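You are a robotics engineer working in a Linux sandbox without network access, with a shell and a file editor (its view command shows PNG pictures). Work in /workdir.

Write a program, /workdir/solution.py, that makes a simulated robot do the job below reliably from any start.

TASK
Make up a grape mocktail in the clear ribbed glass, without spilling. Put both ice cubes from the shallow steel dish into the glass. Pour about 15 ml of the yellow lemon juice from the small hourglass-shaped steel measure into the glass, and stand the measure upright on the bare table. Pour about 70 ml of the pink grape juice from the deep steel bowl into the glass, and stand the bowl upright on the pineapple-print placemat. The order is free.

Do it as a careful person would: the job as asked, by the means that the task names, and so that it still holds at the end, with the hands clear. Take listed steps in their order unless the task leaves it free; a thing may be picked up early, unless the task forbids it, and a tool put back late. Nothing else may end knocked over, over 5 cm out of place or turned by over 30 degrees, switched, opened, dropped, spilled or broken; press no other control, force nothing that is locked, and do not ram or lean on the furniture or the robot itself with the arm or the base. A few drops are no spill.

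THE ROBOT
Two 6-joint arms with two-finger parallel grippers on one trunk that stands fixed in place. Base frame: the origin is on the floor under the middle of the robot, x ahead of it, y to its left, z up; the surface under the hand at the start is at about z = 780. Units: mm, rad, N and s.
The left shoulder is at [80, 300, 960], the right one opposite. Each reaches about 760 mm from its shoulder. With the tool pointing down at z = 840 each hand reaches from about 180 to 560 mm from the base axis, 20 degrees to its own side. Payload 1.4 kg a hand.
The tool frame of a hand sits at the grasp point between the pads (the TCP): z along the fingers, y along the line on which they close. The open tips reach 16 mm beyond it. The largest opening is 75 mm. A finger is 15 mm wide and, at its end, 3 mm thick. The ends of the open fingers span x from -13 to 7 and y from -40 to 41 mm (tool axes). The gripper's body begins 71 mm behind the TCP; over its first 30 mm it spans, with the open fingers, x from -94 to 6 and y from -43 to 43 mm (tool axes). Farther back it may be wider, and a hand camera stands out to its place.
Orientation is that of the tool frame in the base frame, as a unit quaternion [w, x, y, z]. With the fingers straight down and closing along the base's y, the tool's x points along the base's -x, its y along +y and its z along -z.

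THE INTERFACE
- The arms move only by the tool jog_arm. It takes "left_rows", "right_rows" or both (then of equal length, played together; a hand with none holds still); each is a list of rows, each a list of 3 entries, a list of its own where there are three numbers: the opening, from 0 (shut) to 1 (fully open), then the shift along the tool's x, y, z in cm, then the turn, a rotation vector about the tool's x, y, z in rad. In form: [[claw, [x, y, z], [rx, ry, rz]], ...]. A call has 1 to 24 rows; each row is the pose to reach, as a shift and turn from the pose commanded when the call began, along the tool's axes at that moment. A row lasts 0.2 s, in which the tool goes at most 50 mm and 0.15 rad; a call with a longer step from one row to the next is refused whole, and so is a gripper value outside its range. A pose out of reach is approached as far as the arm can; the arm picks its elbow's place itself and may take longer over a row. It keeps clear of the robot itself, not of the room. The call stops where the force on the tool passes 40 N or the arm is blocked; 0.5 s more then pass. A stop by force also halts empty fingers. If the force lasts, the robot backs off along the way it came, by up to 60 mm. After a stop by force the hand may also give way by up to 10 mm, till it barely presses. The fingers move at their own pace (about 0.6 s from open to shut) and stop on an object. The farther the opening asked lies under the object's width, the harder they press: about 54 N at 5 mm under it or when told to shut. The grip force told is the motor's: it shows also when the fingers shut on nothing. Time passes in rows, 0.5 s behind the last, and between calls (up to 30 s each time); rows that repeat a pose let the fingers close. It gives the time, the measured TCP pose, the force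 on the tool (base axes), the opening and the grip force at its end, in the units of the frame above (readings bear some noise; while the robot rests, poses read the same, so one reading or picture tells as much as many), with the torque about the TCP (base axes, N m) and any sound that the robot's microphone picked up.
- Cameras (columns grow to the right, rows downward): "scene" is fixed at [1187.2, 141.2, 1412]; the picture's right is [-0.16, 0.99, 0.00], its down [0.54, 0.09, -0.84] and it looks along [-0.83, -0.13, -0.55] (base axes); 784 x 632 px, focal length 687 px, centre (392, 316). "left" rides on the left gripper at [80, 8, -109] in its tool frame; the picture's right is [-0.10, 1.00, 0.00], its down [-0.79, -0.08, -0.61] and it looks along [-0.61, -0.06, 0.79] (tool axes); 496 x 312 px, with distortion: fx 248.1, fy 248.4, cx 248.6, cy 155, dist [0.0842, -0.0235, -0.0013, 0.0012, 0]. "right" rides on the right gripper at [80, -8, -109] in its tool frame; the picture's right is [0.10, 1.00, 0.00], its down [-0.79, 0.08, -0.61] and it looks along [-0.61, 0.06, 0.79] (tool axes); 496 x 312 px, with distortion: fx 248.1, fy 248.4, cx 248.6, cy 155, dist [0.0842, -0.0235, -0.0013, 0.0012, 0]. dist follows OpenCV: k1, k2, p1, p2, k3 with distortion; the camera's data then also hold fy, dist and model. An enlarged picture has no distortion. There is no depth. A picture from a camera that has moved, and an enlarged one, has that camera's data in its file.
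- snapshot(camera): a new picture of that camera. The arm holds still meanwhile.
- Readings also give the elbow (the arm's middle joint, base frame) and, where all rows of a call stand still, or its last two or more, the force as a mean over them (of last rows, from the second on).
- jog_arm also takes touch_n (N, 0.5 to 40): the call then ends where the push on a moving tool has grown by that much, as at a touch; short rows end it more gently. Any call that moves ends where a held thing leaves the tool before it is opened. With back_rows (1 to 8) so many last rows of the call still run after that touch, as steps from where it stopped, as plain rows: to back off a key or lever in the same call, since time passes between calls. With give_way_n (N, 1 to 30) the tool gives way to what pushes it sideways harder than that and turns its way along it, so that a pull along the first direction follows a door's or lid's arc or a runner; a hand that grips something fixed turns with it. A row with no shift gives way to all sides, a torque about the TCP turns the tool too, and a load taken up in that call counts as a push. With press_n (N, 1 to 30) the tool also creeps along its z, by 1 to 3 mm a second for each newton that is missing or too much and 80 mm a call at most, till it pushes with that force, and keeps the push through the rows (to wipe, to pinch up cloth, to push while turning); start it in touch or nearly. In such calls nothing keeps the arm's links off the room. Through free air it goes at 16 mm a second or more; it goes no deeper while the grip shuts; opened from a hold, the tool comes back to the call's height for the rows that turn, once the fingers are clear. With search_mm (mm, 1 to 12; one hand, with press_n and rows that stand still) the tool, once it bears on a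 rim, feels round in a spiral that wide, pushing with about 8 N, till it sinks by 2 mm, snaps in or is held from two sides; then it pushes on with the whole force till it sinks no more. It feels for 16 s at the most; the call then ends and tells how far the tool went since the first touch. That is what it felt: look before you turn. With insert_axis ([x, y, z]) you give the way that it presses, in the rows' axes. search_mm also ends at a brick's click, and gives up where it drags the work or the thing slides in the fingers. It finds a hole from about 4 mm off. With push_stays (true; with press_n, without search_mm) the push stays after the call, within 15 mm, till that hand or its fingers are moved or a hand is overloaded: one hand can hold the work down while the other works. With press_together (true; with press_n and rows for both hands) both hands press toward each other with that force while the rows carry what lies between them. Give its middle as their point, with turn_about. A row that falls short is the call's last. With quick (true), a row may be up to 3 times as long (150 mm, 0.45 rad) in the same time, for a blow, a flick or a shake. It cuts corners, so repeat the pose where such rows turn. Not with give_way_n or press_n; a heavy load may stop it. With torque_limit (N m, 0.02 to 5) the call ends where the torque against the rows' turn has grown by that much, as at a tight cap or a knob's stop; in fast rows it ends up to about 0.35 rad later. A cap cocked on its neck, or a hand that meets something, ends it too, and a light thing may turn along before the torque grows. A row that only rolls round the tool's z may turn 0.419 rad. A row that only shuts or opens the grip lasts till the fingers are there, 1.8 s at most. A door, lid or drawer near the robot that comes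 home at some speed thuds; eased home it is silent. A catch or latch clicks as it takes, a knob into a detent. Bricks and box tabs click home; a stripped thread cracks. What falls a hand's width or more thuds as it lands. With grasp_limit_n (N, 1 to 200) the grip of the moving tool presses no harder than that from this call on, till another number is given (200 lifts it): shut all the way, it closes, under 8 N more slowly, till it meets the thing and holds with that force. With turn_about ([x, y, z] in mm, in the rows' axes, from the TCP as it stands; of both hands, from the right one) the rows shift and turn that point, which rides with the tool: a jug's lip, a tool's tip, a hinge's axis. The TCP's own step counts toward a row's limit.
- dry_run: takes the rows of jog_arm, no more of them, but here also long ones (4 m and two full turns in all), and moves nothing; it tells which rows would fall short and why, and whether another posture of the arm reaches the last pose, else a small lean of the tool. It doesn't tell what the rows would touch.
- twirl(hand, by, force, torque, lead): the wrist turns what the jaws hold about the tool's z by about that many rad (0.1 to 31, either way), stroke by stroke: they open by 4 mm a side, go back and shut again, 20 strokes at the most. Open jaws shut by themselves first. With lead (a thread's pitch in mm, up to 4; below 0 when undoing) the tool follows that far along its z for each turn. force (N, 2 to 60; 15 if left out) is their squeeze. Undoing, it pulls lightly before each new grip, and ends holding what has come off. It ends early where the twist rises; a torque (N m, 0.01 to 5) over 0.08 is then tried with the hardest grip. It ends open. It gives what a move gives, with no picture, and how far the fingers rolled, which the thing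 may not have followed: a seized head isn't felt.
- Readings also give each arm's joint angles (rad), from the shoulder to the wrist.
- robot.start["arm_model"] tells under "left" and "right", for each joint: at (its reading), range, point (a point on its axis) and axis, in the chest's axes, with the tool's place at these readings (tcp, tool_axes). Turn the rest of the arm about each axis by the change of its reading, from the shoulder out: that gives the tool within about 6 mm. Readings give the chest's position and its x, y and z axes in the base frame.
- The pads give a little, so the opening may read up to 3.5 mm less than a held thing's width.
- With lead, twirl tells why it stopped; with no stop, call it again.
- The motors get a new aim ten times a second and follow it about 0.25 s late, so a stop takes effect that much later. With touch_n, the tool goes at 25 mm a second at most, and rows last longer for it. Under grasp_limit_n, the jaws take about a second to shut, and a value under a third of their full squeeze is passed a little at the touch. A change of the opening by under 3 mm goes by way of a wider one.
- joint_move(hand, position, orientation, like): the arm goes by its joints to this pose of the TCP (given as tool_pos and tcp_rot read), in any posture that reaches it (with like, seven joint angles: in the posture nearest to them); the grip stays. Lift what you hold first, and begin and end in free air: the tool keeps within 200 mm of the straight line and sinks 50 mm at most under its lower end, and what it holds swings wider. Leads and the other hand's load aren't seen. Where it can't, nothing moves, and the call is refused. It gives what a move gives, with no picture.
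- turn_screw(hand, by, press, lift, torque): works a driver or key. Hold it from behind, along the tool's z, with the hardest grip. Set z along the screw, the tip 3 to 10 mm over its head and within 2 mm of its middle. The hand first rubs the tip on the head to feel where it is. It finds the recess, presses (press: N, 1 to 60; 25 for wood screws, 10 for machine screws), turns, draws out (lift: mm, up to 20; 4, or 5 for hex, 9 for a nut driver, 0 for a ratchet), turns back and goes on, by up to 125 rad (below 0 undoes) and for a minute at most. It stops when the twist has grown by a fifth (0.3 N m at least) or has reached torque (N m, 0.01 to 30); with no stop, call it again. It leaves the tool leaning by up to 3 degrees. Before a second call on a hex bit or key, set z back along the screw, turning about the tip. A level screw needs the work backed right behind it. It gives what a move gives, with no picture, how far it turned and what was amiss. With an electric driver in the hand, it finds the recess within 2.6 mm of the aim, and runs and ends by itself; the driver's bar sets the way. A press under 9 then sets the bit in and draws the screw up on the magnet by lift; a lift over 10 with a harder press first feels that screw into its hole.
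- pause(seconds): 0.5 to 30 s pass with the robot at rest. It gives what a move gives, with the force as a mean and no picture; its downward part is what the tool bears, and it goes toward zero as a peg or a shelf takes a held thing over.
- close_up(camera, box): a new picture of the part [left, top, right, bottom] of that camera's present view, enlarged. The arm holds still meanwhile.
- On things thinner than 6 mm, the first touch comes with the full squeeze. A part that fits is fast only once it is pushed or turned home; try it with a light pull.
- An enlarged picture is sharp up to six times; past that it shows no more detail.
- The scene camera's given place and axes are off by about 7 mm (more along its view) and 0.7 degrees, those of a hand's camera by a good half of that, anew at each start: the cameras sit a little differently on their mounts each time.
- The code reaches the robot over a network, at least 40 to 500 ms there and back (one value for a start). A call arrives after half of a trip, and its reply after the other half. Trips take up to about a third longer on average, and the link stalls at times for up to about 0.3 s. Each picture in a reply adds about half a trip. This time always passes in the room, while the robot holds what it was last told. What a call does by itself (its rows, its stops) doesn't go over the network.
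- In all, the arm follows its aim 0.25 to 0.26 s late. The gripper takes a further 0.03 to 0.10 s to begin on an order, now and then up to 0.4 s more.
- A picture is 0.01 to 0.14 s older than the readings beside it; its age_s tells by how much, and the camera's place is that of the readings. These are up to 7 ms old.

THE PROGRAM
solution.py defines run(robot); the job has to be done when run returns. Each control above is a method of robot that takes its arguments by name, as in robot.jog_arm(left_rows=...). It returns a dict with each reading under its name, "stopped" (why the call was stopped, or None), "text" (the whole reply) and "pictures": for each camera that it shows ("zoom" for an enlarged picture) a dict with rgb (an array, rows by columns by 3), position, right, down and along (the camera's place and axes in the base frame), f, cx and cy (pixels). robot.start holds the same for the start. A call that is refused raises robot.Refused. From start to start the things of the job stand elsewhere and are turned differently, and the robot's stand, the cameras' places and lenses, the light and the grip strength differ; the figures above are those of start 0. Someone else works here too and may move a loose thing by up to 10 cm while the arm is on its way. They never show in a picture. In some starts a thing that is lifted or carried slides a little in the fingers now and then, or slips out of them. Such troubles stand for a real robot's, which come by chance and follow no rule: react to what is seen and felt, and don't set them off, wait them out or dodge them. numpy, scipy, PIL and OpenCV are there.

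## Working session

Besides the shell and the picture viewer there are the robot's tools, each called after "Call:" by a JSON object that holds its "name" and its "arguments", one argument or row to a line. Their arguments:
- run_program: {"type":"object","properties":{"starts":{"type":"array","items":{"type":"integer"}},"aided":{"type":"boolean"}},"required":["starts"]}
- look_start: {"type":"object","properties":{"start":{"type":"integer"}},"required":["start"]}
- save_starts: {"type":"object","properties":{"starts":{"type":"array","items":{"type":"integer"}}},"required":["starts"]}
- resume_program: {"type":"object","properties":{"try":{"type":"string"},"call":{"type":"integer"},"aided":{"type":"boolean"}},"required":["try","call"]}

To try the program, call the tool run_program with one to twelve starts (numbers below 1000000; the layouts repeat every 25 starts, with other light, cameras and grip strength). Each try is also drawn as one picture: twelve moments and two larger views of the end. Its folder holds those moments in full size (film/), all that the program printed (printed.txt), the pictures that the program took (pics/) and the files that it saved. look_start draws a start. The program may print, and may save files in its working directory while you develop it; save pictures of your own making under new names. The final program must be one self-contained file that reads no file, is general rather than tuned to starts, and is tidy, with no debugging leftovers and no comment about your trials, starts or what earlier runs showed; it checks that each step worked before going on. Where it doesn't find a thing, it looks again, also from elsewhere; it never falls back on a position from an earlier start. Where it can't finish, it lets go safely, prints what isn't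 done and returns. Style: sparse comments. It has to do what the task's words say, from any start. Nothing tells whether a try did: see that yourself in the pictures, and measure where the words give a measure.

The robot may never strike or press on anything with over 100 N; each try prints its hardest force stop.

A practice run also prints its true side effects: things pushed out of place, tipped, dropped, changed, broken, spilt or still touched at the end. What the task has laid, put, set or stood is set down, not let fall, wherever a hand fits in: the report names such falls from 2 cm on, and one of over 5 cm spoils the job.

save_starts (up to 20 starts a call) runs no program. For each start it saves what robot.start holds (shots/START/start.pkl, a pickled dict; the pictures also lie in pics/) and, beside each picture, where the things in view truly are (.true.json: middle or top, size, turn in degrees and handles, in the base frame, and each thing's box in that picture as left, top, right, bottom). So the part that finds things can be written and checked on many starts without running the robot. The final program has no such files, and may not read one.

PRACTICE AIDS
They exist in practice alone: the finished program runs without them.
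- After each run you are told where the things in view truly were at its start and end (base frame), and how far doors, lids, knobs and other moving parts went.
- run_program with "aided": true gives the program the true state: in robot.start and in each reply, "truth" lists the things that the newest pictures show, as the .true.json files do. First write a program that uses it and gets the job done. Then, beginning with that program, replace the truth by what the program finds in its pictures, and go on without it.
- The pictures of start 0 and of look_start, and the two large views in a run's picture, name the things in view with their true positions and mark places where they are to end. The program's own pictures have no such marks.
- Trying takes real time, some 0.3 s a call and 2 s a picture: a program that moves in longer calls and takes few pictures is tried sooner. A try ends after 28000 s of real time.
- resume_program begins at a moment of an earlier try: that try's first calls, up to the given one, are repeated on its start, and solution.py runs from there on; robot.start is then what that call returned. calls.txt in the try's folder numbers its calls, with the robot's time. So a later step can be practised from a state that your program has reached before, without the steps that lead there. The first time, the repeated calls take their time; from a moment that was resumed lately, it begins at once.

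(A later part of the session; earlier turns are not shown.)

Call:
{"name": "run_program", "arguments": {
  "starts": [66,91,166,191,216,63,68,69,71,72,73,81],
  "aided": true
}}

```text
start 66: the program ran to its end; ended at 502 s after 273 calls; force stops 0; side effects: none; picture: runs/031_start66/film.png
truly, at the start (base frame, mm): ice cube middle [379.0, -101.0, 792.0], turned -149.0 degrees; ribbed glass middle [206.0, -234.0, 838.0], turned -89.0 degrees; ice cube middle [391.0, -186.0, 792.0], turned -48.0 degrees; spirit measure middle [16.0, -500.0, 824.0], turned 58.0 degrees; dark wooden table top [474.0, -474.0, 780.0], turned -135.0 degrees; steel bowl middle [595.0, -421.0, 812.0], turned 52.0 degrees; pineapple print placemat middle [458.0, -458.0, 781.0], its own corners [[515.0, -147.0, 781.0], [147.0, -515.0, 781.0], [402.0, -769.0, 781.0], [769.0, -402.0, 781.0]], 100% lying open; ice dish middle [382.0, -141.0, 798.0], turned -135.0 degrees; black grape middle [611.0, -130.0, 791.0], turned -128.0 degrees; black grape middle [631.0, -156.0, 791.0], turned -6.0 degrees; black grape middle [622.0, -106.0, 790.0], turned 141.0 degrees; black grape middle [664.0, -165.0, 790.0], turned -107.0 degrees; black grape middle [655.0, -133.0, 791.0], turned 74.0 degrees; grape dish middle [661.0, -131.0, 798.0], turned -135.0 degrees; left table drawer middle [507.0, -68.0, 679.0], slid to 0.0 (shut 0.0, open 320.0); black grape middle [690.0, -169.0, 790.0], turned 5.0 degrees
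truly, at the end (base frame, mm): ribbed glass middle [206.0, -234.0, 838.0], turned -89.0 degrees; ice cube middle [197.0, -232.0, 837.0], turned 74.0 degrees; spirit measure middle [34.0, -528.0, 824.0], turned -108.0 degrees; dark wooden table top [474.0, -474.0, 780.0], turned -135.0 degrees; steel bowl middle [597.0, -421.0, 812.0], turned 47.0 degrees; pineapple print placemat middle [458.0, -458.0, 781.0], its own corners [[515.0, -147.0, 781.0], [147.0, -515.0, 781.0], [402.0, -769.0, 781.0], [769.0, -402.0, 781.0]], 100% lying open; ice dish middle [382.0, -141.0, 798.0], turned -135.0 degrees; black grape middle [611.0, -130.0, 791.0], turned -128.0 degrees; black grape middle [631.0, -156.0, 791.0], turned -6.0 degrees; black grape middle [622.0, -106.0, 790.0], turned 141.0 degrees; black grape middle [654.0, -185.0, 791.0], turned 170.0 degrees; black grape middle [655.0, -133.0, 791.0], turned 74.0 degrees; black grape middle [664.0, -165.0, 790.0], turned -107.0 degrees; black grape middle [637.0, -85.0, 791.0], turned 22.0 degrees; grape dish middle [661.0, -131.0, 798.0], turned -135.0 degrees; black grape middle [680.0, -141.0, 791.0], turned -89.0 degrees
truly, parts that move: left table drawer slides from 0 (shut) to 320 (open) mm: 0 at the start, 0 to 0 on the way, 0 at the end; right table drawer slides from 0 (shut) to 320 (open) mm: 0 at the start, 0 to 0 on the way, 0 at the end; blender speed dial turns from 0 (shut) to 120 (open) degrees: 0 at the start, 0 to 0 on the way, 0 at the end; kitchen scale tare button slides from 0 (shut) to 2 (open) mm: -0 at the start, -0 to -0 on the way, -0 at the end; blender paddle turns from 0 (shut) to 180 (open) degrees: -0 at the start, -0 to -0 on the way, -0 at the end

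start 91: the program ran to its end; ended at 414 s after 257 calls; force stops 0; side effects: none; picture: runs/031_start91/film.png
truly, at the start (base frame, mm): ice cube middle [379.0, -101.0, 792.0], turned -149.0 degrees; ribbed glass middle [206.0, -234.0, 838.0], turned -88.0 degrees; ice cube middle [391.0, -186.0, 792.0], turned -48.0 degrees; spirit measure middle [16.0, -500.0, 824.0], turned 58.0 degrees; dark wooden table top [474.0, -474.0, 780.0], turned -135.0 degrees; steel bowl middle [595.0, -421.0, 812.0], turned 52.0 degrees; pineapple print placemat middle [458.0, -458.0, 781.0], its own corners [[515.0, -147.0, 781.0], [147.0, -515.0, 781.0], [402.0, -769.0, 781.0], [769.0, -402.0, 781.0]], 100% lying open; ice dish middle [382.0, -141.0, 798.0], turned -135.0 degrees; black grape middle [611.0, -130.0, 791.0], turned -128.0 degrees; black grape middle [631.0, -156.0, 791.0], turned -6.0 degrees; black grape middle [654.0, -185.0, 791.0], turned 170.0 degrees; black grape middle [622.0, -106.0, 790.0], turned 141.0 degrees; black grape middle [664.0, -165.0, 790.0], turned -107.0 degrees; black grape middle [655.0, -133.0, 791.0], turned 74.0 degrees; left table drawer middle [507.0, -68.0, 679.0], slid to 0.0 (shut 0.0, open 320.0); grape dish middle [661.0, -131.0, 798.0], turned -135.0 degrees
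truly, at the end (base frame, mm): ribbed glass middle [206.0, -234.0, 838.0], turned -88.0 degrees; ice cube middle [212.0, -240.0, 836.0], turned 131.0 degrees; spirit measure middle [30.0, -546.0, 824.0], turned -107.0 degrees; dark wooden table top [474.0, -474.0, 780.0], turned -135.0 degrees; steel bowl middle [595.0, -423.0, 812.0], turned 23.0 degrees; pineapple print placemat middle [458.0, -458.0, 781.0], its own corners [[515.0, -147.0, 781.0], [147.0, -515.0, 781.0], [402.0, -769.0, 781.0], [769.0, -402.0, 781.0]], 100% lying open; lemon half middle [-14.0, -757.0, 813.0], turned -135.0 degrees; lemon half middle [46.0, -824.0, 814.0], turned -85.0 degrees; wooden muddler middle [300.0, -834.0, 796.0], turned -131.0 degrees; lemon half middle [-39.0, -831.0, 811.0], turned -35.0 degrees; bar spoon middle [499.0, -725.0, 784.0], turned -135.0 degrees; wooden board middle [-35.0, -856.0, 788.0], turned -135.0 degrees; lemon reamer middle [152.0, -958.0, 817.0], turned -135.0 degrees
truly, parts that move: left table drawer slides from 0 (shut) to 320 (open) mm: 0 at the start, 0 to 0 on the way, 0 at the end; blender speed dial turns from 0 (shut) to 120 (open) degrees: 0 at the start, 0 to 0 on the way, 0 at the end; kitchen scale tare button slides from 0 (shut) to 2 (open) mm: -0 at the start, -0 to -0 on the way, -0 at the end

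start 166: the program ran to its end; ended at 751 s after 475 calls; force stops 0; side effects: none; picture: runs/031_start166/film.png
truly, at the start (base frame, mm): ice cube middle [379.0, -101.0, 792.0], turned -149.0 degrees; ribbed glass middle [206.0, -234.0, 838.0], turned -89.0 degrees; ice cube middle [391.0, -186.0, 792.0], turned -48.0 degrees; spirit measure middle [16.0, -500.0, 824.0], turned 58.0 degrees; dark wooden table top [474.0, -474.0, 780.0], turned -135.0 degrees; steel bowl middle [595.0, -421.0, 812.0], turned 52.0 degrees; pineapple print placemat middle [458.0, -458.0, 781.0], its own corners [[515.0, -147.0, 781.0], [147.0, -515.0, 781.0], [402.0, -769.0, 781.0], [769.0, -402.0, 781.0]], 100% lying open; ice dish middle [382.0, -141.0, 798.0], turned -135.0 degrees; black grape middle [611.0, -130.0, 791.0], turned -128.0 degrees; black grape middle [622.0, -106.0, 790.0], turned 141.0 degrees; black grape middle [655.0, -133.0, 791.0], turned 74.0 degrees; grape dish middle [661.0, -131.0, 798.0], turned -135.0 degrees; left table drawer middle [507.0, -68.0, 679.0], slid to 0.0 (shut 0.0, open 320.0); black grape middle [637.0, -85.0, 791.0], turned 22.0 degrees; black grape middle [672.0, -113.0, 790.0], turned -64.0 degrees; black grape middle [661.0, -86.0, 790.0], turned 99.0 degrees
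truly, at the end (base frame, mm): ribbed glass middle [206.0, -234.0, 838.0], turned -89.0 degrees; spirit measure middle [16.0, -500.0, 824.0], turned 58.0 degrees; dark wooden table top [474.0, -474.0, 780.0], turned -135.0 degrees; steel bowl middle [581.0, -435.0, 812.0], turned 19.0 degrees; pineapple print placemat middle [458.0, -458.0, 781.0], its own corners [[515.0, -147.0, 781.0], [147.0, -515.0, 781.0], [402.0, -769.0, 781.0], [769.0, -402.0, 781.0]], 100% lying open; ice dish middle [382.0, -141.0, 798.0], turned -135.0 degrees; black grape middle [611.0, -130.0, 791.0], turned -128.0 degrees; black grape middle [631.0, -156.0, 791.0], turned -6.0 degrees; black grape middle [654.0, -185.0, 791.0], turned 170.0 degrees; black grape middle [622.0, -106.0, 790.0], turned 141.0 degrees; black grape middle [664.0, -165.0, 790.0], turned -107.0 degrees; black grape middle [655.0, -133.0, 791.0], turned 74.0 degrees; grape dish middle [661.0, -131.0, 798.0], turned -135.0 degrees; black grape middle [690.0, -169.0, 790.0], turned 5.0 degrees; black grape middle [637.0, -85.0, 791.0], turned 22.0 degrees; black grape middle [680.0, -141.0, 791.0], turned -89.0 degrees
truly, parts that move: left table drawer slides from 0 (shut) to 320 (open) mm: 0 at the start, 0 to 0 on the way, 0 at the end; right table drawer slides from 0 (shut) to 320 (open) mm: 0 at the start, 0 to 0 on the way, 0 at the end; kitchen scale tare button slides from 0 (shut) to 2 (open) mm: -0 at the start, -0 to -0 on the way, -0 at the end; blender speed dial turns from 0 (shut) to 120 (open) degrees: 0 at the start, 0 to 0 on the way, 0 at the end; blender paddle turns from 0 (shut) to 180 (open) degrees: -0 at the start, -0 to -0 on the way, -0 at the end; blender drive turns from 0 (shut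) to 180 (open) degrees: 0 at the start, 0 to 0 on the way, 0 at the end
86 !! search the measure is not to be seen standing anywhere
103 !! search the measure is not to be seen standing anywhere
114 !! search the measure is not to be seen standing anywhere
131 !! search the measure is not to be seen standing anywhere
235 !! search the measure is not to be seen standing anywhere
261 !! search the measure is not to be seen standing anywhere
287 !! search the measure is not to be seen standing anywhere
298 !! search the measure is not to be seen standing anywhere
329 !! search the glass is not to be seen standing anywhere
409 !! search the measure is not to be seen standing anywhere
420 !! search the measure is not to be seen standing anywhere
446 !! search the measure is not to be seen standing anywhere
470 !! search the measure is not to be seen standing anywhere
Not done: pouring the lemon juice and standing the measure on the table (the measure is not to be seen standing anywhere).

start 191: the program ran to its end; ended at 414 s after 277 calls; force stops 0; side effects: none; picture: runs/031_start191/film.png
truly, at the start (base frame, mm): ice cube middle [379.0, -101.0, 792.0], turned -149.0 degrees; ribbed glass middle [206.0, -234.0, 838.0], turned -88.0 degrees; ice cube middle [391.0, -186.0, 792.0], turned -48.0 degrees; spirit measure middle [16.0, -500.0, 824.0], turned 58.0 degrees; dark wooden table top [474.0, -474.0, 780.0], turned -135.0 degrees; steel bowl middle [595.0, -421.0, 812.0], turned 52.0 degrees; pineapple print placemat middle [458.0, -458.0, 781.0], its own corners [[515.0, -147.0, 781.0], [147.0, -515.0, 781.0], [402.0, -769.0, 781.0], [769.0, -402.0, 781.0]], 100% lying open; ice dish middle [382.0, -141.0, 798.0], turned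 -135.0 degrees; black grape middle [611.0, -130.0, 791.0], turned -128.0 degrees; black grape middle [631.0, -156.0, 791.0], turned -6.0 degrees; black grape middle [654.0, -185.0, 791.0], turned 170.0 degrees; black grape middle [664.0, -165.0, 790.0], turned -107.0 degrees; black grape middle [655.0, -133.0, 791.0], turned 74.0 degrees; left table drawer middle [507.0, -68.0, 679.0], slid to 0.0 (shut 0.0, open 320.0); grape dish middle [661.0, -131.0, 798.0], turned -135.0 degrees; black grape middle [690.0, -169.0, 790.0], turned 5.0 degrees
truly, at the end (base frame, mm): ribbed glass middle [206.0, -234.0, 838.0], turned -88.0 degrees; ice cube middle [197.0, -233.0, 838.0], turned -7.0 degrees; spirit measure middle [33.0, -529.0, 824.0], turned -103.0 degrees; dark wooden table top [474.0, -474.0, 780.0], turned -135.0 degrees; steel bowl middle [597.0, -421.0, 812.0], turned 23.0 degrees; pineapple print placemat middle [458.0, -458.0, 781.0], its own corners [[515.0, -147.0, 781.0], [147.0, -515.0, 781.0], [402.0, -769.0, 781.0], [769.0, -402.0, 781.0]], 100% lying open; ice dish middle [382.0, -141.0, 798.0], turned -135.0 degrees; black grape middle [611.0, -130.0, 791.0], turned -128.0 degrees; black grape middle [631.0, -156.0, 791.0], turned -6.0 degrees; black grape middle [622.0, -106.0, 790.0], turned 141.0 degrees; black grape middle [654.0, -185.0, 791.0], turned 170.0 degrees; black grape middle [655.0, -133.0, 791.0], turned 74.0 degrees; black grape middle [664.0, -165.0, 790.0], turned -107.0 degrees; black grape middle [637.0, -85.0, 791.0], turned 22.0 degrees; grape dish middle [661.0, -131.0, 798.0], turned -135.0 degrees; black grape middle [680.0, -141.0, 791.0], turned -89.0 degrees
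truly, parts that move: left table drawer slides from 0 (shut) to 320 (open) mm: 0 at the start, 0 to 0 on the way, 0 at the end; blender speed dial turns from 0 (shut) to 120 (open) degrees: 0 at the start, 0 to 0 on the way, 0 at the end; kitchen scale tare button slides from 0 (shut) to 2 (open) mm: -0 at the start, -0 to -0 on the way, -0 at the end
78 !! take_cube an ice cube has been moved

start 216: the program ran to its end; ended at 579 s after 342 calls; force stops 0; side effects: none; picture: runs/031_start216/film.png
truly, at the start (base frame, mm): ice cube middle [379.0, -101.0, 792.0], turned -149.0 degrees; ribbed glass middle [206.0, -234.0, 838.0], turned -88.0 degrees; ice cube middle [391.0, -186.0, 792.0], turned -48.0 degrees; spirit measure middle [16.0, -500.0, 824.0], turned 58.0 degrees; dark wooden table top [474.0, -474.0, 780.0], turned -135.0 degrees; steel bowl middle [595.0, -421.0, 812.0], turned 52.0 degrees; pineapple print placemat middle [458.0, -458.0, 781.0], its own corners [[515.0, -147.0, 781.0], [147.0, -515.0, 781.0], [402.0, -769.0, 781.0], [769.0, -402.0, 781.0]], 100% lying open; ice dish middle [382.0, -141.0, 798.0], turned -135.0 degrees; black grape middle [611.0, -130.0, 791.0], turned -128.0 degrees; black grape middle [631.0, -156.0, 791.0], turned -6.0 degrees; black grape middle [654.0, -185.0, 791.0], turned 170.0 degrees; black grape middle [622.0, -106.0, 790.0], turned 141.0 degrees; black grape middle [664.0, -165.0, 790.0], turned -107.0 degrees; black grape middle [655.0, -133.0, 791.0], turned 74.0 degrees; left table drawer middle [507.0, -68.0, 679.0], slid to 0.0 (shut 0.0, open 320.0); grape dish middle [661.0, -131.0, 798.0], turned -135.0 degrees
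truly, at the end (base frame, mm): ribbed glass middle [206.0, -234.0, 838.0], turned -88.0 degrees; ice cube middle [199.0, -230.0, 836.0], turned -30.0 degrees; spirit measure middle [34.0, -544.0, 824.0], turned 38.0 degrees; dark wooden table top [474.0, -474.0, 780.0], turned -135.0 degrees; steel bowl middle [596.0, -422.0, 812.0], turned 57.0 degrees; pineapple print placemat middle [458.0, -458.0, 781.0], its own corners [[515.0, -147.0, 781.0], [147.0, -515.0, 781.0], [402.0, -769.0, 781.0], [769.0, -402.0, 781.0]], 100% lying open; lemon half middle [-14.0, -757.0, 813.0], turned -135.0 degrees; lemon half middle [46.0, -824.0, 814.0], turned -85.0 degrees; wooden muddler middle [300.0, -834.0, 796.0], turned -131.0 degrees; lemon half middle [-39.0, -831.0, 811.0], turned -35.0 degrees; bar spoon middle [499.0, -725.0, 784.0], turned -135.0 degrees; wooden board middle [-35.0, -856.0, 788.0], turned -135.0 degrees; lemon reamer middle [152.0, -958.0, 817.0], turned -135.0 degrees
truly, parts that move: left table drawer slides from 0 (shut) to 320 (open) mm: 0 at the start, 0 to 0 on the way, 0 at the end; blender speed dial turns from 0 (shut) to 120 (open) degrees: 0 at the start, 0 to 0 on the way, 0 at the end
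110 !! search the measure is not to be seen standing anywhere
138 !! search the measure is not to be seen standing anywhere

start 63: the program ran to its end; ended at 471 s after 279 calls; force stops 0; side effects: none; picture: runs/031_start63/film.png
truly, at the start (base frame, mm): ice cube middle [661.0, 253.0, 792.0], turned -149.0 degrees; ribbed glass middle [514.0, 117.0, 838.0], turned 79.0 degrees; ice cube middle [674.0, 168.0, 792.0], turned -48.0 degrees; spirit measure middle [443.0, -35.0, 824.0], turned 109.0 degrees; dark wooden table top [757.0, -120.0, 780.0], turned -135.0 degrees; steel bowl middle [631.0, -123.0, 812.0], turned 56.0 degrees; pineapple print placemat middle [741.0, -105.0, 781.0], its own corners [[798.0, 206.0, 781.0], [430.0, -161.0, 781.0], [684.0, -416.0, 781.0], [1052.0, -48.0, 781.0]], 100% lying open; lemon half middle [269.0, -403.0, 813.0], turned -135.0 degrees; lemon half middle [329.0, -470.0, 814.0], turned -85.0 degrees; lemon half middle [244.0, -477.0, 811.0], turned -35.0 degrees; right table drawer middle [351.0, -153.0, 679.0], slid to 0.0 (shut 0.0, open 320.0); wooden board middle [247.0, -502.0, 788.0], turned -135.0 degrees; wooden muddler middle [583.0, -481.0, 796.0], turned -131.0 degrees; ice dish middle [665.0, 212.0, 798.0], turned -135.0 degrees; mint sprig middle [147.0, -510.0, 799.0], turned -150.0 degrees; bar spoon middle [781.0, -371.0, 784.0], turned -135.0 degrees
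truly, at the end (base frame, mm): ice cube middle [510.0, 122.0, 817.0], turned -143.0 degrees; ribbed glass middle [514.0, 117.0, 838.0], turned 79.0 degrees; ice cube middle [515.0, 108.0, 835.0], turned 92.0 degrees; spirit measure middle [442.0, -35.0, 824.0], turned 111.0 degrees; dark wooden table top [757.0, -120.0, 780.0], turned -135.0 degrees; steel bowl middle [632.0, -123.0, 812.0], turned 62.0 degrees; pineapple print placemat middle [741.0, -105.0, 781.0], its own corners [[798.0, 206.0, 781.0], [430.0, -161.0, 781.0], [684.0, -416.0, 781.0], [1052.0, -48.0, 781.0]], 100% lying open; lemon half middle [329.0, -470.0, 814.0], turned -85.0 degrees; lid middle [311.0, -693.0, 990.0], turned -135.0 degrees; lemon half middle [244.0, -477.0, 811.0], turned -35.0 degrees; lemon half middle [269.0, -403.0, 813.0], turned -135.0 degrees; wooden board middle [247.0, -502.0, 788.0], turned -135.0 degrees; soda water bottle middle [311.0, -693.0, 886.0], turned -135.0 degrees; lemon reamer middle [435.0, -605.0, 817.0], turned -135.0 degrees; mint sprig middle [147.0, -510.0, 799.0], turned -150.0 degrees; lid middle [403.0, -799.0, 1008.0], turned -135.0 degrees
truly, parts that move: right table drawer slides from 0 (shut) to 320 (open) mm: 0 at the start, 0 to 0 on the way, 0 at the end

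start 68: the program ran to its end; ended at 390 s after 272 calls; force stops 0; side effects: none; picture: runs/031_start68/film.png
truly, at the start (base frame, mm): ice cube middle [439.0, 197.0, 792.0], turned -104.0 degrees; ribbed glass middle [473.0, 36.0, 838.0], turned 8.0 degrees; ice cube middle [508.0, 145.0, 792.0], turned -3.0 degrees; spirit measure middle [373.0, -180.0, 824.0], turned -89.0 degrees; steel bowl middle [753.0, -28.0, 812.0], turned 20.0 degrees; pineapple print placemat middle [748.0, 0.0, 781.0], its own corners [[568.0, 260.0, 781.0], [568.0, -260.0, 781.0], [928.0, -260.0, 781.0], [928.0, 260.0, 781.0]], 100% lying open; ice dish middle [470.0, 170.0, 798.0], turned -90.0 degrees; black grape middle [624.0, 340.0, 791.0], turned -83.0 degrees; black grape middle [656.0, 336.0, 791.0], turned 39.0 degrees; black grape middle [657.0, 369.0, 791.0], turned 119.0 degrees; grape dish middle [660.0, 375.0, 798.0], turned -90.0 degrees; black grape middle [655.0, 395.0, 790.0], turned -19.0 degrees; black grape middle [680.0, 381.0, 791.0], turned -44.0 degrees; kitchen scale tare button middle [594.0, 565.0, 799.0], slid to -0.0 (shut 0.0, open 2.0); lemon half middle [625.0, -545.0, 813.0], turned -90.0 degrees; lemon half middle [715.0, -550.0, 814.0], turned -40.0 degrees
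truly, at the end (base frame, mm): ribbed glass middle [473.0, 36.0, 838.0], turned 8.0 degrees; spirit measure middle [387.0, -180.0, 824.0], turned -91.0 degrees; dark wooden table top [770.0, 0.0, 780.0], turned -90.0 degrees; steel bowl middle [740.0, -43.0, 812.0], turned 19.0 degrees; pineapple print placemat middle [748.0, 0.0, 781.0], its own corners [[568.0, 260.0, 781.0], [568.0, -260.0, 781.0], [928.0, -260.0, 781.0], [928.0, 260.0, 781.0]], 100% lying open; lemon half middle [625.0, -545.0, 813.0], turned -90.0 degrees; lemon half middle [660.0, -615.0, 811.0], turned 10.0 degrees; mint sprig middle [614.0, -706.0, 799.0], turned -105.0 degrees; ice dish middle [470.0, 170.0, 798.0], turned -90.0 degrees; lemon half middle [715.0, -550.0, 814.0], turned -40.0 degrees; wooden board middle [680.0, -630.0, 788.0], turned -90.0 degrees
truly, parts that move: kitchen scale tare button slides from 0 (shut) to 2 (open) mm: -0 at the start, -0 to -0 on the way, -0 at the end

start 69: the program ran to its end; ended at 754 s after 222 calls; force stops 0; side effects: jigger is still touched; picture: runs/031_start69/film.png
truly, at the start (base frame, mm): ice cube middle [389.0, 47.0, 792.0], turned -104.0 degrees; ribbed glass middle [355.0, -119.0, 838.0], turned 154.0 degrees; ice cube middle [458.0, -5.0, 792.0], turned -3.0 degrees; spirit measure middle [424.0, -267.0, 824.0], turned -65.0 degrees; dark wooden table top [720.0, -150.0, 780.0], turned -90.0 degrees; steel bowl middle [745.0, -102.0, 812.0], turned 16.0 degrees; pineapple print placemat middle [698.0, -150.0, 781.0], its own corners [[518.0, 110.0, 781.0], [518.0, -410.0, 781.0], [878.0, -410.0, 781.0], [878.0, 110.0, 781.0]], 100% lying open; black grape middle [560.0, 241.0, 791.0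], turned 67.0 degrees; kitchen scale tare button middle [544.0, 415.0, 799.0], slid to -0.0 (shut 0.0, open 2.0); black grape middle [578.0, 257.0, 790.0], turned 144.0 degrees; black grape middle [565.0, 214.0, 790.0], turned -174.0 degrees; sugar spoon middle [608.0, 338.0, 784.0], turned 2.0 degrees; black grape middle [600.0, 272.0, 790.0], turned 12.0 degrees; black grape middle [574.0, 190.0, 791.0], turned -83.0 degrees; black grape middle [605.0, 245.0, 790.0], turned -19.0 degrees; grape dish middle [610.0, 225.0, 798.0], turned -90.0 degrees
truly, at the end (base frame, mm): ribbed glass middle [355.0, -119.0, 838.0], turned 154.0 degrees; spirit measure middle [283.0, -165.0, 979.0], turned 176.0 degrees; dark wooden table top [720.0, -150.0, 780.0], turned -90.0 degrees; steel bowl middle [745.0, -102.0, 812.0], turned 16.0 degrees; pineapple print placemat middle [698.0, -150.0, 781.0], its own corners [[518.0, 110.0, 781.0], [518.0, -410.0, 781.0], [878.0, -410.0, 781.0], [878.0, 110.0, 781.0]], 100% lying open; ice dish middle [421.0, 19.0, 798.0], turned -90.0 degrees; kitchen scale tare button middle [544.0, 415.0, 799.0], slid to -0.0 (shut 0.0, open 2.0); kitchen scale middle [630.0, 470.0, 789.0], turned -90.0 degrees; sugar spoon middle [608.0, 338.0, 784.0], turned 2.0 degrees; black grape middle [560.0, 241.0, 791.0], turned 67.0 degrees; black grape middle [578.0, 257.0, 790.0], turned 144.0 degrees; black grape middle [600.0, 272.0, 790.0], turned 12.0 degrees; black grape middle [565.0, 214.0, 790.0], turned -174.0 degrees; black grape middle [605.0, 245.0, 790.0], turned -19.0 degrees; black grape middle [632.0, 267.0, 791.0], turned -5.0 degrees
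truly, parts that move: kitchen scale tare button slides from 0 (shut) to 2 (open) mm: -0 at the start, -0 to -0 on the way, -0 at the end; blender speed dial turns from 0 (shut) to 120 (open) degrees: 0 at the start, 0 to 0 on the way, 0 at the end
197 !! come_above the right arm finds no clear way
198 !! come_above the right arm finds no clear way
199 !! come_above the right arm finds no clear way
200 !! come_above the right arm finds no clear way
201 !! come_above the right arm finds no clear way
202 !! come_above the right arm finds no clear way
203 !! come_above the right arm finds no clear way
204 !! come_above the right arm finds no clear way
205 !! come_above the right arm finds no clear way
206 !! come_above the right arm finds no clear way
207 !! come_above the right arm finds no clear way
208 !! come_above the right arm finds no clear way
210 !! come_above the right arm finds no clear way
211 !! come_above the right arm finds no clear way
212 !! come_above the right arm finds no clear way
213 !! come_above the right arm finds no clear way
214 !! come_above the right arm finds no clear way
215 !! come_above the right arm finds no clear way
216 !! come_above the right arm finds no clear way
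217 !! come_above the right arm finds no clear way
218 !! come_above the right arm finds no clear way
219 !! come_above the right arm finds no clear way
220 !! come_above the right arm finds no clear way
221 !! come_above the right arm finds no clear way
Not done: pouring the lemon juice and standing the measure on the table (the right arm finds no clear way).
Not done: pouring the grape juice and standing the bowl on the placemat (the right arm finds no clear way).
Not done: getting the hands clear (the right arm finds no clear way).

start 71: the program ran to its end; ended at 395 s after 291 calls; force stops 0; side effects: none; picture: runs/031_start71/film.png
truly, at the start (base frame, mm): ice cube middle [389.0, 47.0, 792.0], turned -104.0 degrees; ribbed glass middle [336.0, -155.0, 838.0], turned 84.0 degrees; ice cube middle [458.0, -5.0, 792.0], turned -3.0 degrees; spirit measure middle [442.0, -242.0, 824.0], turned 33.0 degrees; dark wooden table top [720.0, -150.0, 780.0], turned -90.0 degrees; steel bowl middle [674.0, -209.0, 812.0], turned -52.0 degrees; pineapple print placemat middle [698.0, -150.0, 781.0], its own corners [[518.0, 110.0, 781.0], [518.0, -410.0, 781.0], [878.0, -410.0, 781.0], [878.0, 110.0, 781.0]], 100% lying open; black grape middle [560.0, 241.0, 791.0], turned 67.0 degrees; black grape middle [578.0, 257.0, 790.0], turned 144.0 degrees; black grape middle [565.0, 214.0, 790.0], turned -174.0 degrees; sugar spoon middle [608.0, 338.0, 784.0], turned 2.0 degrees; black grape middle [600.0, 272.0, 790.0], turned 12.0 degrees; black grape middle [605.0, 245.0, 790.0], turned -19.0 degrees; grape dish middle [610.0, 225.0, 798.0], turned -90.0 degrees; black grape middle [607.0, 219.0, 791.0], turned 119.0 degrees; black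 grape middle [632.0, 267.0, 791.0], turned -5.0 degrees
truly, at the end (base frame, mm): ice cube middle [330.0, -157.0, 816.0], turned -167.0 degrees; ribbed glass middle [336.0, -155.0, 838.0], turned 84.0 degrees; ice cube middle [344.0, -152.0, 835.0], turned 18.0 degrees; spirit measure middle [444.0, -244.0, 824.0], turned 38.0 degrees; dark wooden table top [720.0, -150.0, 780.0], turned -90.0 degrees; steel bowl middle [677.0, -206.0, 812.0], turned -39.0 degrees; pineapple print placemat middle [698.0, -150.0, 781.0], its own corners [[518.0, 110.0, 781.0], [518.0, -410.0, 781.0], [878.0, -410.0, 781.0], [878.0, 110.0, 781.0]], 100% lying open; kitchen scale middle [630.0, 470.0, 789.0], turned -90.0 degrees; lemon half middle [575.0, -695.0, 813.0], turned -90.0 degrees; black grape middle [605.0, 245.0, 790.0], turned -19.0 degrees; black grape middle [632.0, 267.0, 791.0], turned -5.0 degrees; lemon half middle [610.0, -765.0, 811.0], turned 10.0 degrees; grape dish middle [610.0, 225.0, 798.0], turned -90.0 degrees; lemon half middle [665.0, -700.0, 814.0], turned -40.0 degrees; black grape middle [607.0, 219.0, 791.0], turned 119.0 degrees
truly, parts that move: kitchen scale tare button slides from 0 (shut) to 2 (open) mm: -0 at the start, -0 to -0 on the way, -0 at the end; left table drawer slides from 0 (shut) to 320 (open) mm: 0 at the start, 0 to 0 on the way, 0 at the end

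start 72: the program ran to its end; ended at 447 s after 249 calls; force stops 0; side effects: none; picture: runs/031_start72/film.png
truly, at the start (base frame, mm): ice cube middle [389.0, 347.0, 792.0], turned -104.0 degrees; ribbed glass middle [381.0, 140.0, 838.0], turned 156.0 degrees; ice cube middle [458.0, 295.0, 792.0], turned -3.0 degrees; spirit measure middle [347.0, -129.0, 824.0], turned -126.0 degrees; dark wooden table top [720.0, 150.0, 780.0], turned -90.0 degrees; steel bowl middle [782.0, 163.0, 812.0], turned -154.0 degrees; pineapple print placemat middle [698.0, 150.0, 781.0], its own corners [[518.0, 410.0, 781.0], [518.0, -110.0, 781.0], [878.0, -110.0, 781.0], [878.0, 410.0, 781.0]], 100% lying open; ice dish middle [420.0, 320.0, 798.0], turned -90.0 degrees; black grape middle [574.0, 490.0, 791.0], turned -83.0 degrees; black grape middle [565.0, 514.0, 790.0], turned -174.0 degrees; black grape middle [606.0, 486.0, 791.0], turned 39.0 degrees; black grape middle [560.0, 541.0, 791.0], turned 67.0 degrees; wooden board middle [630.0, -480.0, 788.0], turned -90.0 degrees; black grape middle [607.0, 519.0, 791.0], turned 119.0 degrees; mint sprig middle [564.0, -556.0, 799.0], turned -105.0 degrees; grape dish middle [610.0, 525.0, 798.0], turned -90.0 degrees
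truly, at the end (base frame, mm): ribbed glass middle [381.0, 140.0, 838.0], turned 157.0 degrees; spirit measure middle [361.0, -114.0, 824.0], turned -122.0 degrees; dark wooden table top [720.0, 150.0, 780.0], turned -90.0 degrees; steel bowl middle [768.0, 162.0, 812.0], turned -165.0 degrees; pineapple print placemat middle [698.0, 150.0, 781.0], its own corners [[518.0, 410.0, 781.0], [518.0, -110.0, 781.0], [878.0, -110.0, 781.0], [878.0, 410.0, 781.0]], 100% lying open; ice dish middle [420.0, 320.0, 798.0], turned -90.0 degrees; mint sprig middle [564.0, -556.0, 799.0], turned -105.0 degrees; black grape middle [560.0, 541.0, 791.0], turned 67.0 degrees; black grape middle [565.0, 514.0, 790.0], turned -174.0 degrees; black grape middle [574.0, 490.0, 791.0], turned -83.0 degrees; lemon half middle [575.0, -395.0, 813.0], turned -90.0 degrees; black grape middle [578.0, 557.0, 790.0], turned 144.0 degrees; lemon half middle [610.0, -465.0, 811.0], turned 10.0 degrees; black grape middle [606.0, 486.0, 791.0], turned 39.0 degrees; black grape middle [607.0, 519.0, 791.0], turned 119.0 degrees; grape dish middle [610.0, 525.0, 798.0], turned -90.0 degrees
truly, parts that move: blender speed dial turns from 0 (shut) to 120 (open) degrees: 0 at the start, 0 to 0 on the way, 0 at the end

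start 73: the program ran to its end; ended at 406 s after 267 calls; force stops 0; side effects: none; picture: runs/031_start73/film.png
truly, at the start (base frame, mm): ice cube middle [439.0, 297.0, 792.0], turned -104.0 degrees; ribbed glass middle [414.0, 59.0, 838.0], turned 170.0 degrees; ice cube middle [508.0, 245.0, 792.0], turned -3.0 degrees; spirit measure middle [490.0, -173.0, 824.0], turned 54.0 degrees; dark wooden table top [770.0, 100.0, 780.0], turned -90.0 degrees; steel bowl middle [647.0, 47.0, 812.0], turned 46.0 degrees; pineapple print placemat middle [748.0, 100.0, 781.0], its own corners [[568.0, 360.0, 781.0], [568.0, -160.0, 781.0], [928.0, -160.0, 781.0], [928.0, 360.0, 781.0]], 100% lying open; kitchen scale tare button middle [594.0, 665.0, 799.0], slid to -0.0 (shut 0.0, open 2.0); left table drawer middle [507.0, 410.0, 679.0], slid to 0.0 (shut 0.0, open 320.0); black grape middle [610.0, 491.0, 791.0], turned 67.0 degrees; black grape middle [615.0, 464.0, 790.0], turned -174.0 degrees; black grape middle [628.0, 507.0, 790.0], turned 144.0 degrees; ice dish middle [470.0, 270.0, 798.0], turned -90.0 degrees; sugar spoon middle [658.0, 588.0, 784.0], turned 2.0 degrees; black grape middle [624.0, 440.0, 791.0], turned -83.0 degrees; wooden board middle [680.0, -530.0, 788.0], turned -90.0 degrees
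truly, at the end (base frame, mm): ribbed glass middle [414.0, 59.0, 838.0], turned 170.0 degrees; spirit measure middle [506.0, -217.0, 824.0], turned 51.0 degrees; dark wooden table top [770.0, 100.0, 780.0], turned -90.0 degrees; steel bowl middle [663.0, 48.0, 812.0], turned 48.0 degrees; pineapple print placemat middle [748.0, 100.0, 781.0], its own corners [[568.0, 360.0, 781.0], [568.0, -160.0, 781.0], [928.0, -160.0, 781.0], [928.0, 360.0, 781.0]], 100% lying open; ice dish middle [470.0, 270.0, 798.0], turned -90.0 degrees; lemon half middle [625.0, -445.0, 813.0], turned -90.0 degrees; black grape middle [610.0, 491.0, 791.0], turned 67.0 degrees; black grape middle [615.0, 464.0, 790.0], turned -174.0 degrees; mint sprig middle [614.0, -606.0, 799.0], turned -105.0 degrees; black grape middle [624.0, 440.0, 791.0], turned -83.0 degrees; black grape middle [628.0, 507.0, 790.0], turned 144.0 degrees; kitchen scale tare button middle [594.0, 665.0, 799.0], slid to -0.0 (shut 0.0, open 2.0); lemon half middle [660.0, -515.0, 811.0], turned 10.0 degrees; black grape middle [650.0, 522.0, 790.0], turned 12.0 degrees; black grape middle [655.0, 495.0, 790.0], turned -19.0 degrees
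truly, parts that move: kitchen scale tare button slides from 0 (shut) to 2 (open) mm: -0 at the start, -0 to -0 on the way, -0 at the end; left table drawer slides from 0 (shut) to 320 (open) mm: 0 at the start, 0 to 0 on the way, 0 at the end

start 81: the program ran to its end; ended at 617 s after 374 calls; force stops 0; side effects: none; picture: runs/031_start81/film.png
truly, at the start (base frame, mm): ice cube middle [339.0, 397.0, 792.0], turned -104.0 degrees; ribbed glass middle [315.0, 188.0, 838.0], turned -45.0 degrees; ice cube middle [408.0, 345.0, 792.0], turned -3.0 degrees; spirit measure middle [239.0, -37.0, 824.0], turned 71.0 degrees; dark wooden table top [670.0, 200.0, 780.0], turned -90.0 degrees; steel bowl middle [684.0, 158.0, 812.0], turned 129.0 degrees; pineapple print placemat middle [648.0, 200.0, 781.0], its own corners [[468.0, 460.0, 781.0], [468.0, -60.0, 781.0], [828.0, -60.0, 781.0], [828.0, 460.0, 781.0]], 100% lying open; ice dish middle [370.0, 370.0, 798.0], turned -90.0 degrees; lemon half middle [525.0, -345.0, 813.0], turned -90.0 degrees; lemon half middle [560.0, -415.0, 811.0], turned 10.0 degrees; lemon half middle [615.0, -350.0, 814.0], turned -40.0 degrees; wooden board middle [580.0, -430.0, 788.0], turned -90.0 degrees; mint sprig middle [514.0, -506.0, 799.0], turned -105.0 degrees; black grape middle [524.0, 540.0, 791.0], turned -83.0 degrees; black grape middle [556.0, 536.0, 791.0], turned 39.0 degrees; black grape middle [515.0, 564.0, 790.0], turned -174.0 degrees
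truly, at the end (base frame, mm): ribbed glass middle [315.0, 188.0, 838.0], turned -45.0 degrees; spirit measure middle [239.0, -37.0, 824.0], turned 71.0 degrees; dark wooden table top [670.0, 200.0, 780.0], turned -90.0 degrees; steel bowl middle [685.0, 157.0, 812.0], turned 125.0 degrees; pineapple print placemat middle [648.0, 200.0, 781.0], its own corners [[468.0, 460.0, 781.0], [468.0, -60.0, 781.0], [828.0, -60.0, 781.0], [828.0, 460.0, 781.0]], 100% lying open; ice dish middle [370.0, 370.0, 798.0], turned -90.0 degrees; mint sprig middle [514.0, -506.0, 799.0], turned -105.0 degrees; black grape middle [524.0, 540.0, 791.0], turned -83.0 degrees; black grape middle [515.0, 564.0, 790.0], turned -174.0 degrees; lemon half middle [525.0, -345.0, 813.0], turned -90.0 degrees; black grape middle [510.0, 591.0, 791.0], turned 67.0 degrees; lemon half middle [560.0, -415.0, 811.0], turned 10.0 degrees; black grape middle [556.0, 536.0, 791.0], turned 39.0 degrees; black grape middle [528.0, 607.0, 790.0], turned 144.0 degrees; mint sprig middle [580.0, -511.0, 799.0], turned -80.0 degrees; black grape middle [557.0, 569.0, 791.0], turned 119.0 degrees
115 !! take_cube an ice cube has been moved
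175 !! search the glass is not to be seen standing anywhere
196 !! search the glass is not to be seen standing anywhere
217 !! search the glass is not to be seen standing anywhere
238 !! search the glass is not to be seen standing anywhere
313 !! search the glass is not to be seen standing anywhere
331 !! search the glass is not to be seen standing anywhere
352 !! search the glass is not to be seen standing anywhere
370 !! search the glass is not to be seen standing anywhere
Not done: pouring the lemon juice and standing the measure on the table (the glass is not to be seen standing anywhere).
```

```bash
cd /workdir; awk '$1>=150 && $1<=178' runs/031_start81/log.txt | sed 's/\.0\([],]\)/\1/g; s/  */ /g' | cut -c1-120; grep -E "fit glass" runs/031_start81/log.txt | awk '$1<150' | sed 's/  */ /g; s/fit glass//; s/\[.*\]//' | awk '{printf "%s:%s:%s ", $1,$3,$5}'
```

```text
 151 254 fit glass scene 150 [-1. 0.8 0. ] 0.74 shown 0.5
 151 254 fit glass left 151 [ 0.7 -1. 0. ] 0.81 shown 0.6
 151 254 locate glass [300.9 189.8 895. ] [([315, 188, 838], 0)]
 152 256 grip 0 -> 23.4 miss [-0.8 -0.8 0.6]
 153 257 grip 32 -> 32.4 miss [-0.7 -0.9 1.2]
 156 259 fit glass scene 156 [-0.9 1. 0. ] 0.78 shown 0.9
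 156 259 locate glass [300. 190.8 895. ] [([315, 188, 838], 0)]
 157 259 fit ice dish scene 157 [-0.6 -0.1 0. ] 0.81 shown 1.0
 157 259 locate ice dish [353. 373.6 816. ] [([370, 370, 798], 0)]
 158 265 elsewhere left True
 159 265 cubes left 159 [('0.30', [347, 319]), ('0.26', [311, 401]), ('0.20', [342, 443])] [([317, 186, 802], 180), ([31
 159 265 == add_juice measure
 160 265 fit glass scene 160 [ 0. -0.1 0. ] 0.79 shown 1.0
 160 265 locate glass [300. 190.8 895. ] [([315, 188, 838], 0)]
 161 265 fit measure scene 161 [-0.1 -0.1 0. ] 0.85 shown 1.0
 161 265 locate measure [227.3 -35.9 868. ] [([239, -37, 824], 0)]
 161 265 == take measure
 162 270 plan left grip [ 1.2 0. -49.1] axis [-6.4 0. -7.7]
 163 275 elsewhere right False
 163 275 search glass
 163 275 elsewhere right False
 165 275 fit glass scene 165 [0.1 1.8 0. ] 0.47 shown 1.0
 166 279 elsewhere right True
 167 279 fit glass right 167 [-5.7 -6. 0. ] 0.02 shown 1.0
 168 283 elsewhere right True
 169 283 fit glass right 169 [11.8 6.4 0. ] 0.23 shown 1.0
 170 283 fit glass scene 170 [1.6 2.3 0. ] 0.36 shown 1.0
 171 286 elsewhere right True
 172 286 fit glass right 172 [5.2 6.9 0. ] 0.25 shown 1.0
 173 288 elsewhere right True
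 174 290 elsewhere right True
 175 292 elsewhere right True
 175 292 !! search Trouble the glass is not to be seen standing anywhere ['search']
 175 292 == add_juice measure
 177 299 elsewhere left True
 178 299 fit glass left 178 [ 0.5 -1. 0. ] 0.76 shown 1.0
 178 299 locate glass [300.5 189.7 895. ] [([315, 188, 838], 0)]
51:scene:0.79 53:left:0.89 67:scene:0.80 72:scene:0.79 90:scene:0.80 90:left:0.90 98:scene:0.68 98:left:0.79 103:scene:0.75 108:scene:0.79 117:scene:0.77 123:scene:0.80 141:scene:0.81 141:left:0.98 
```

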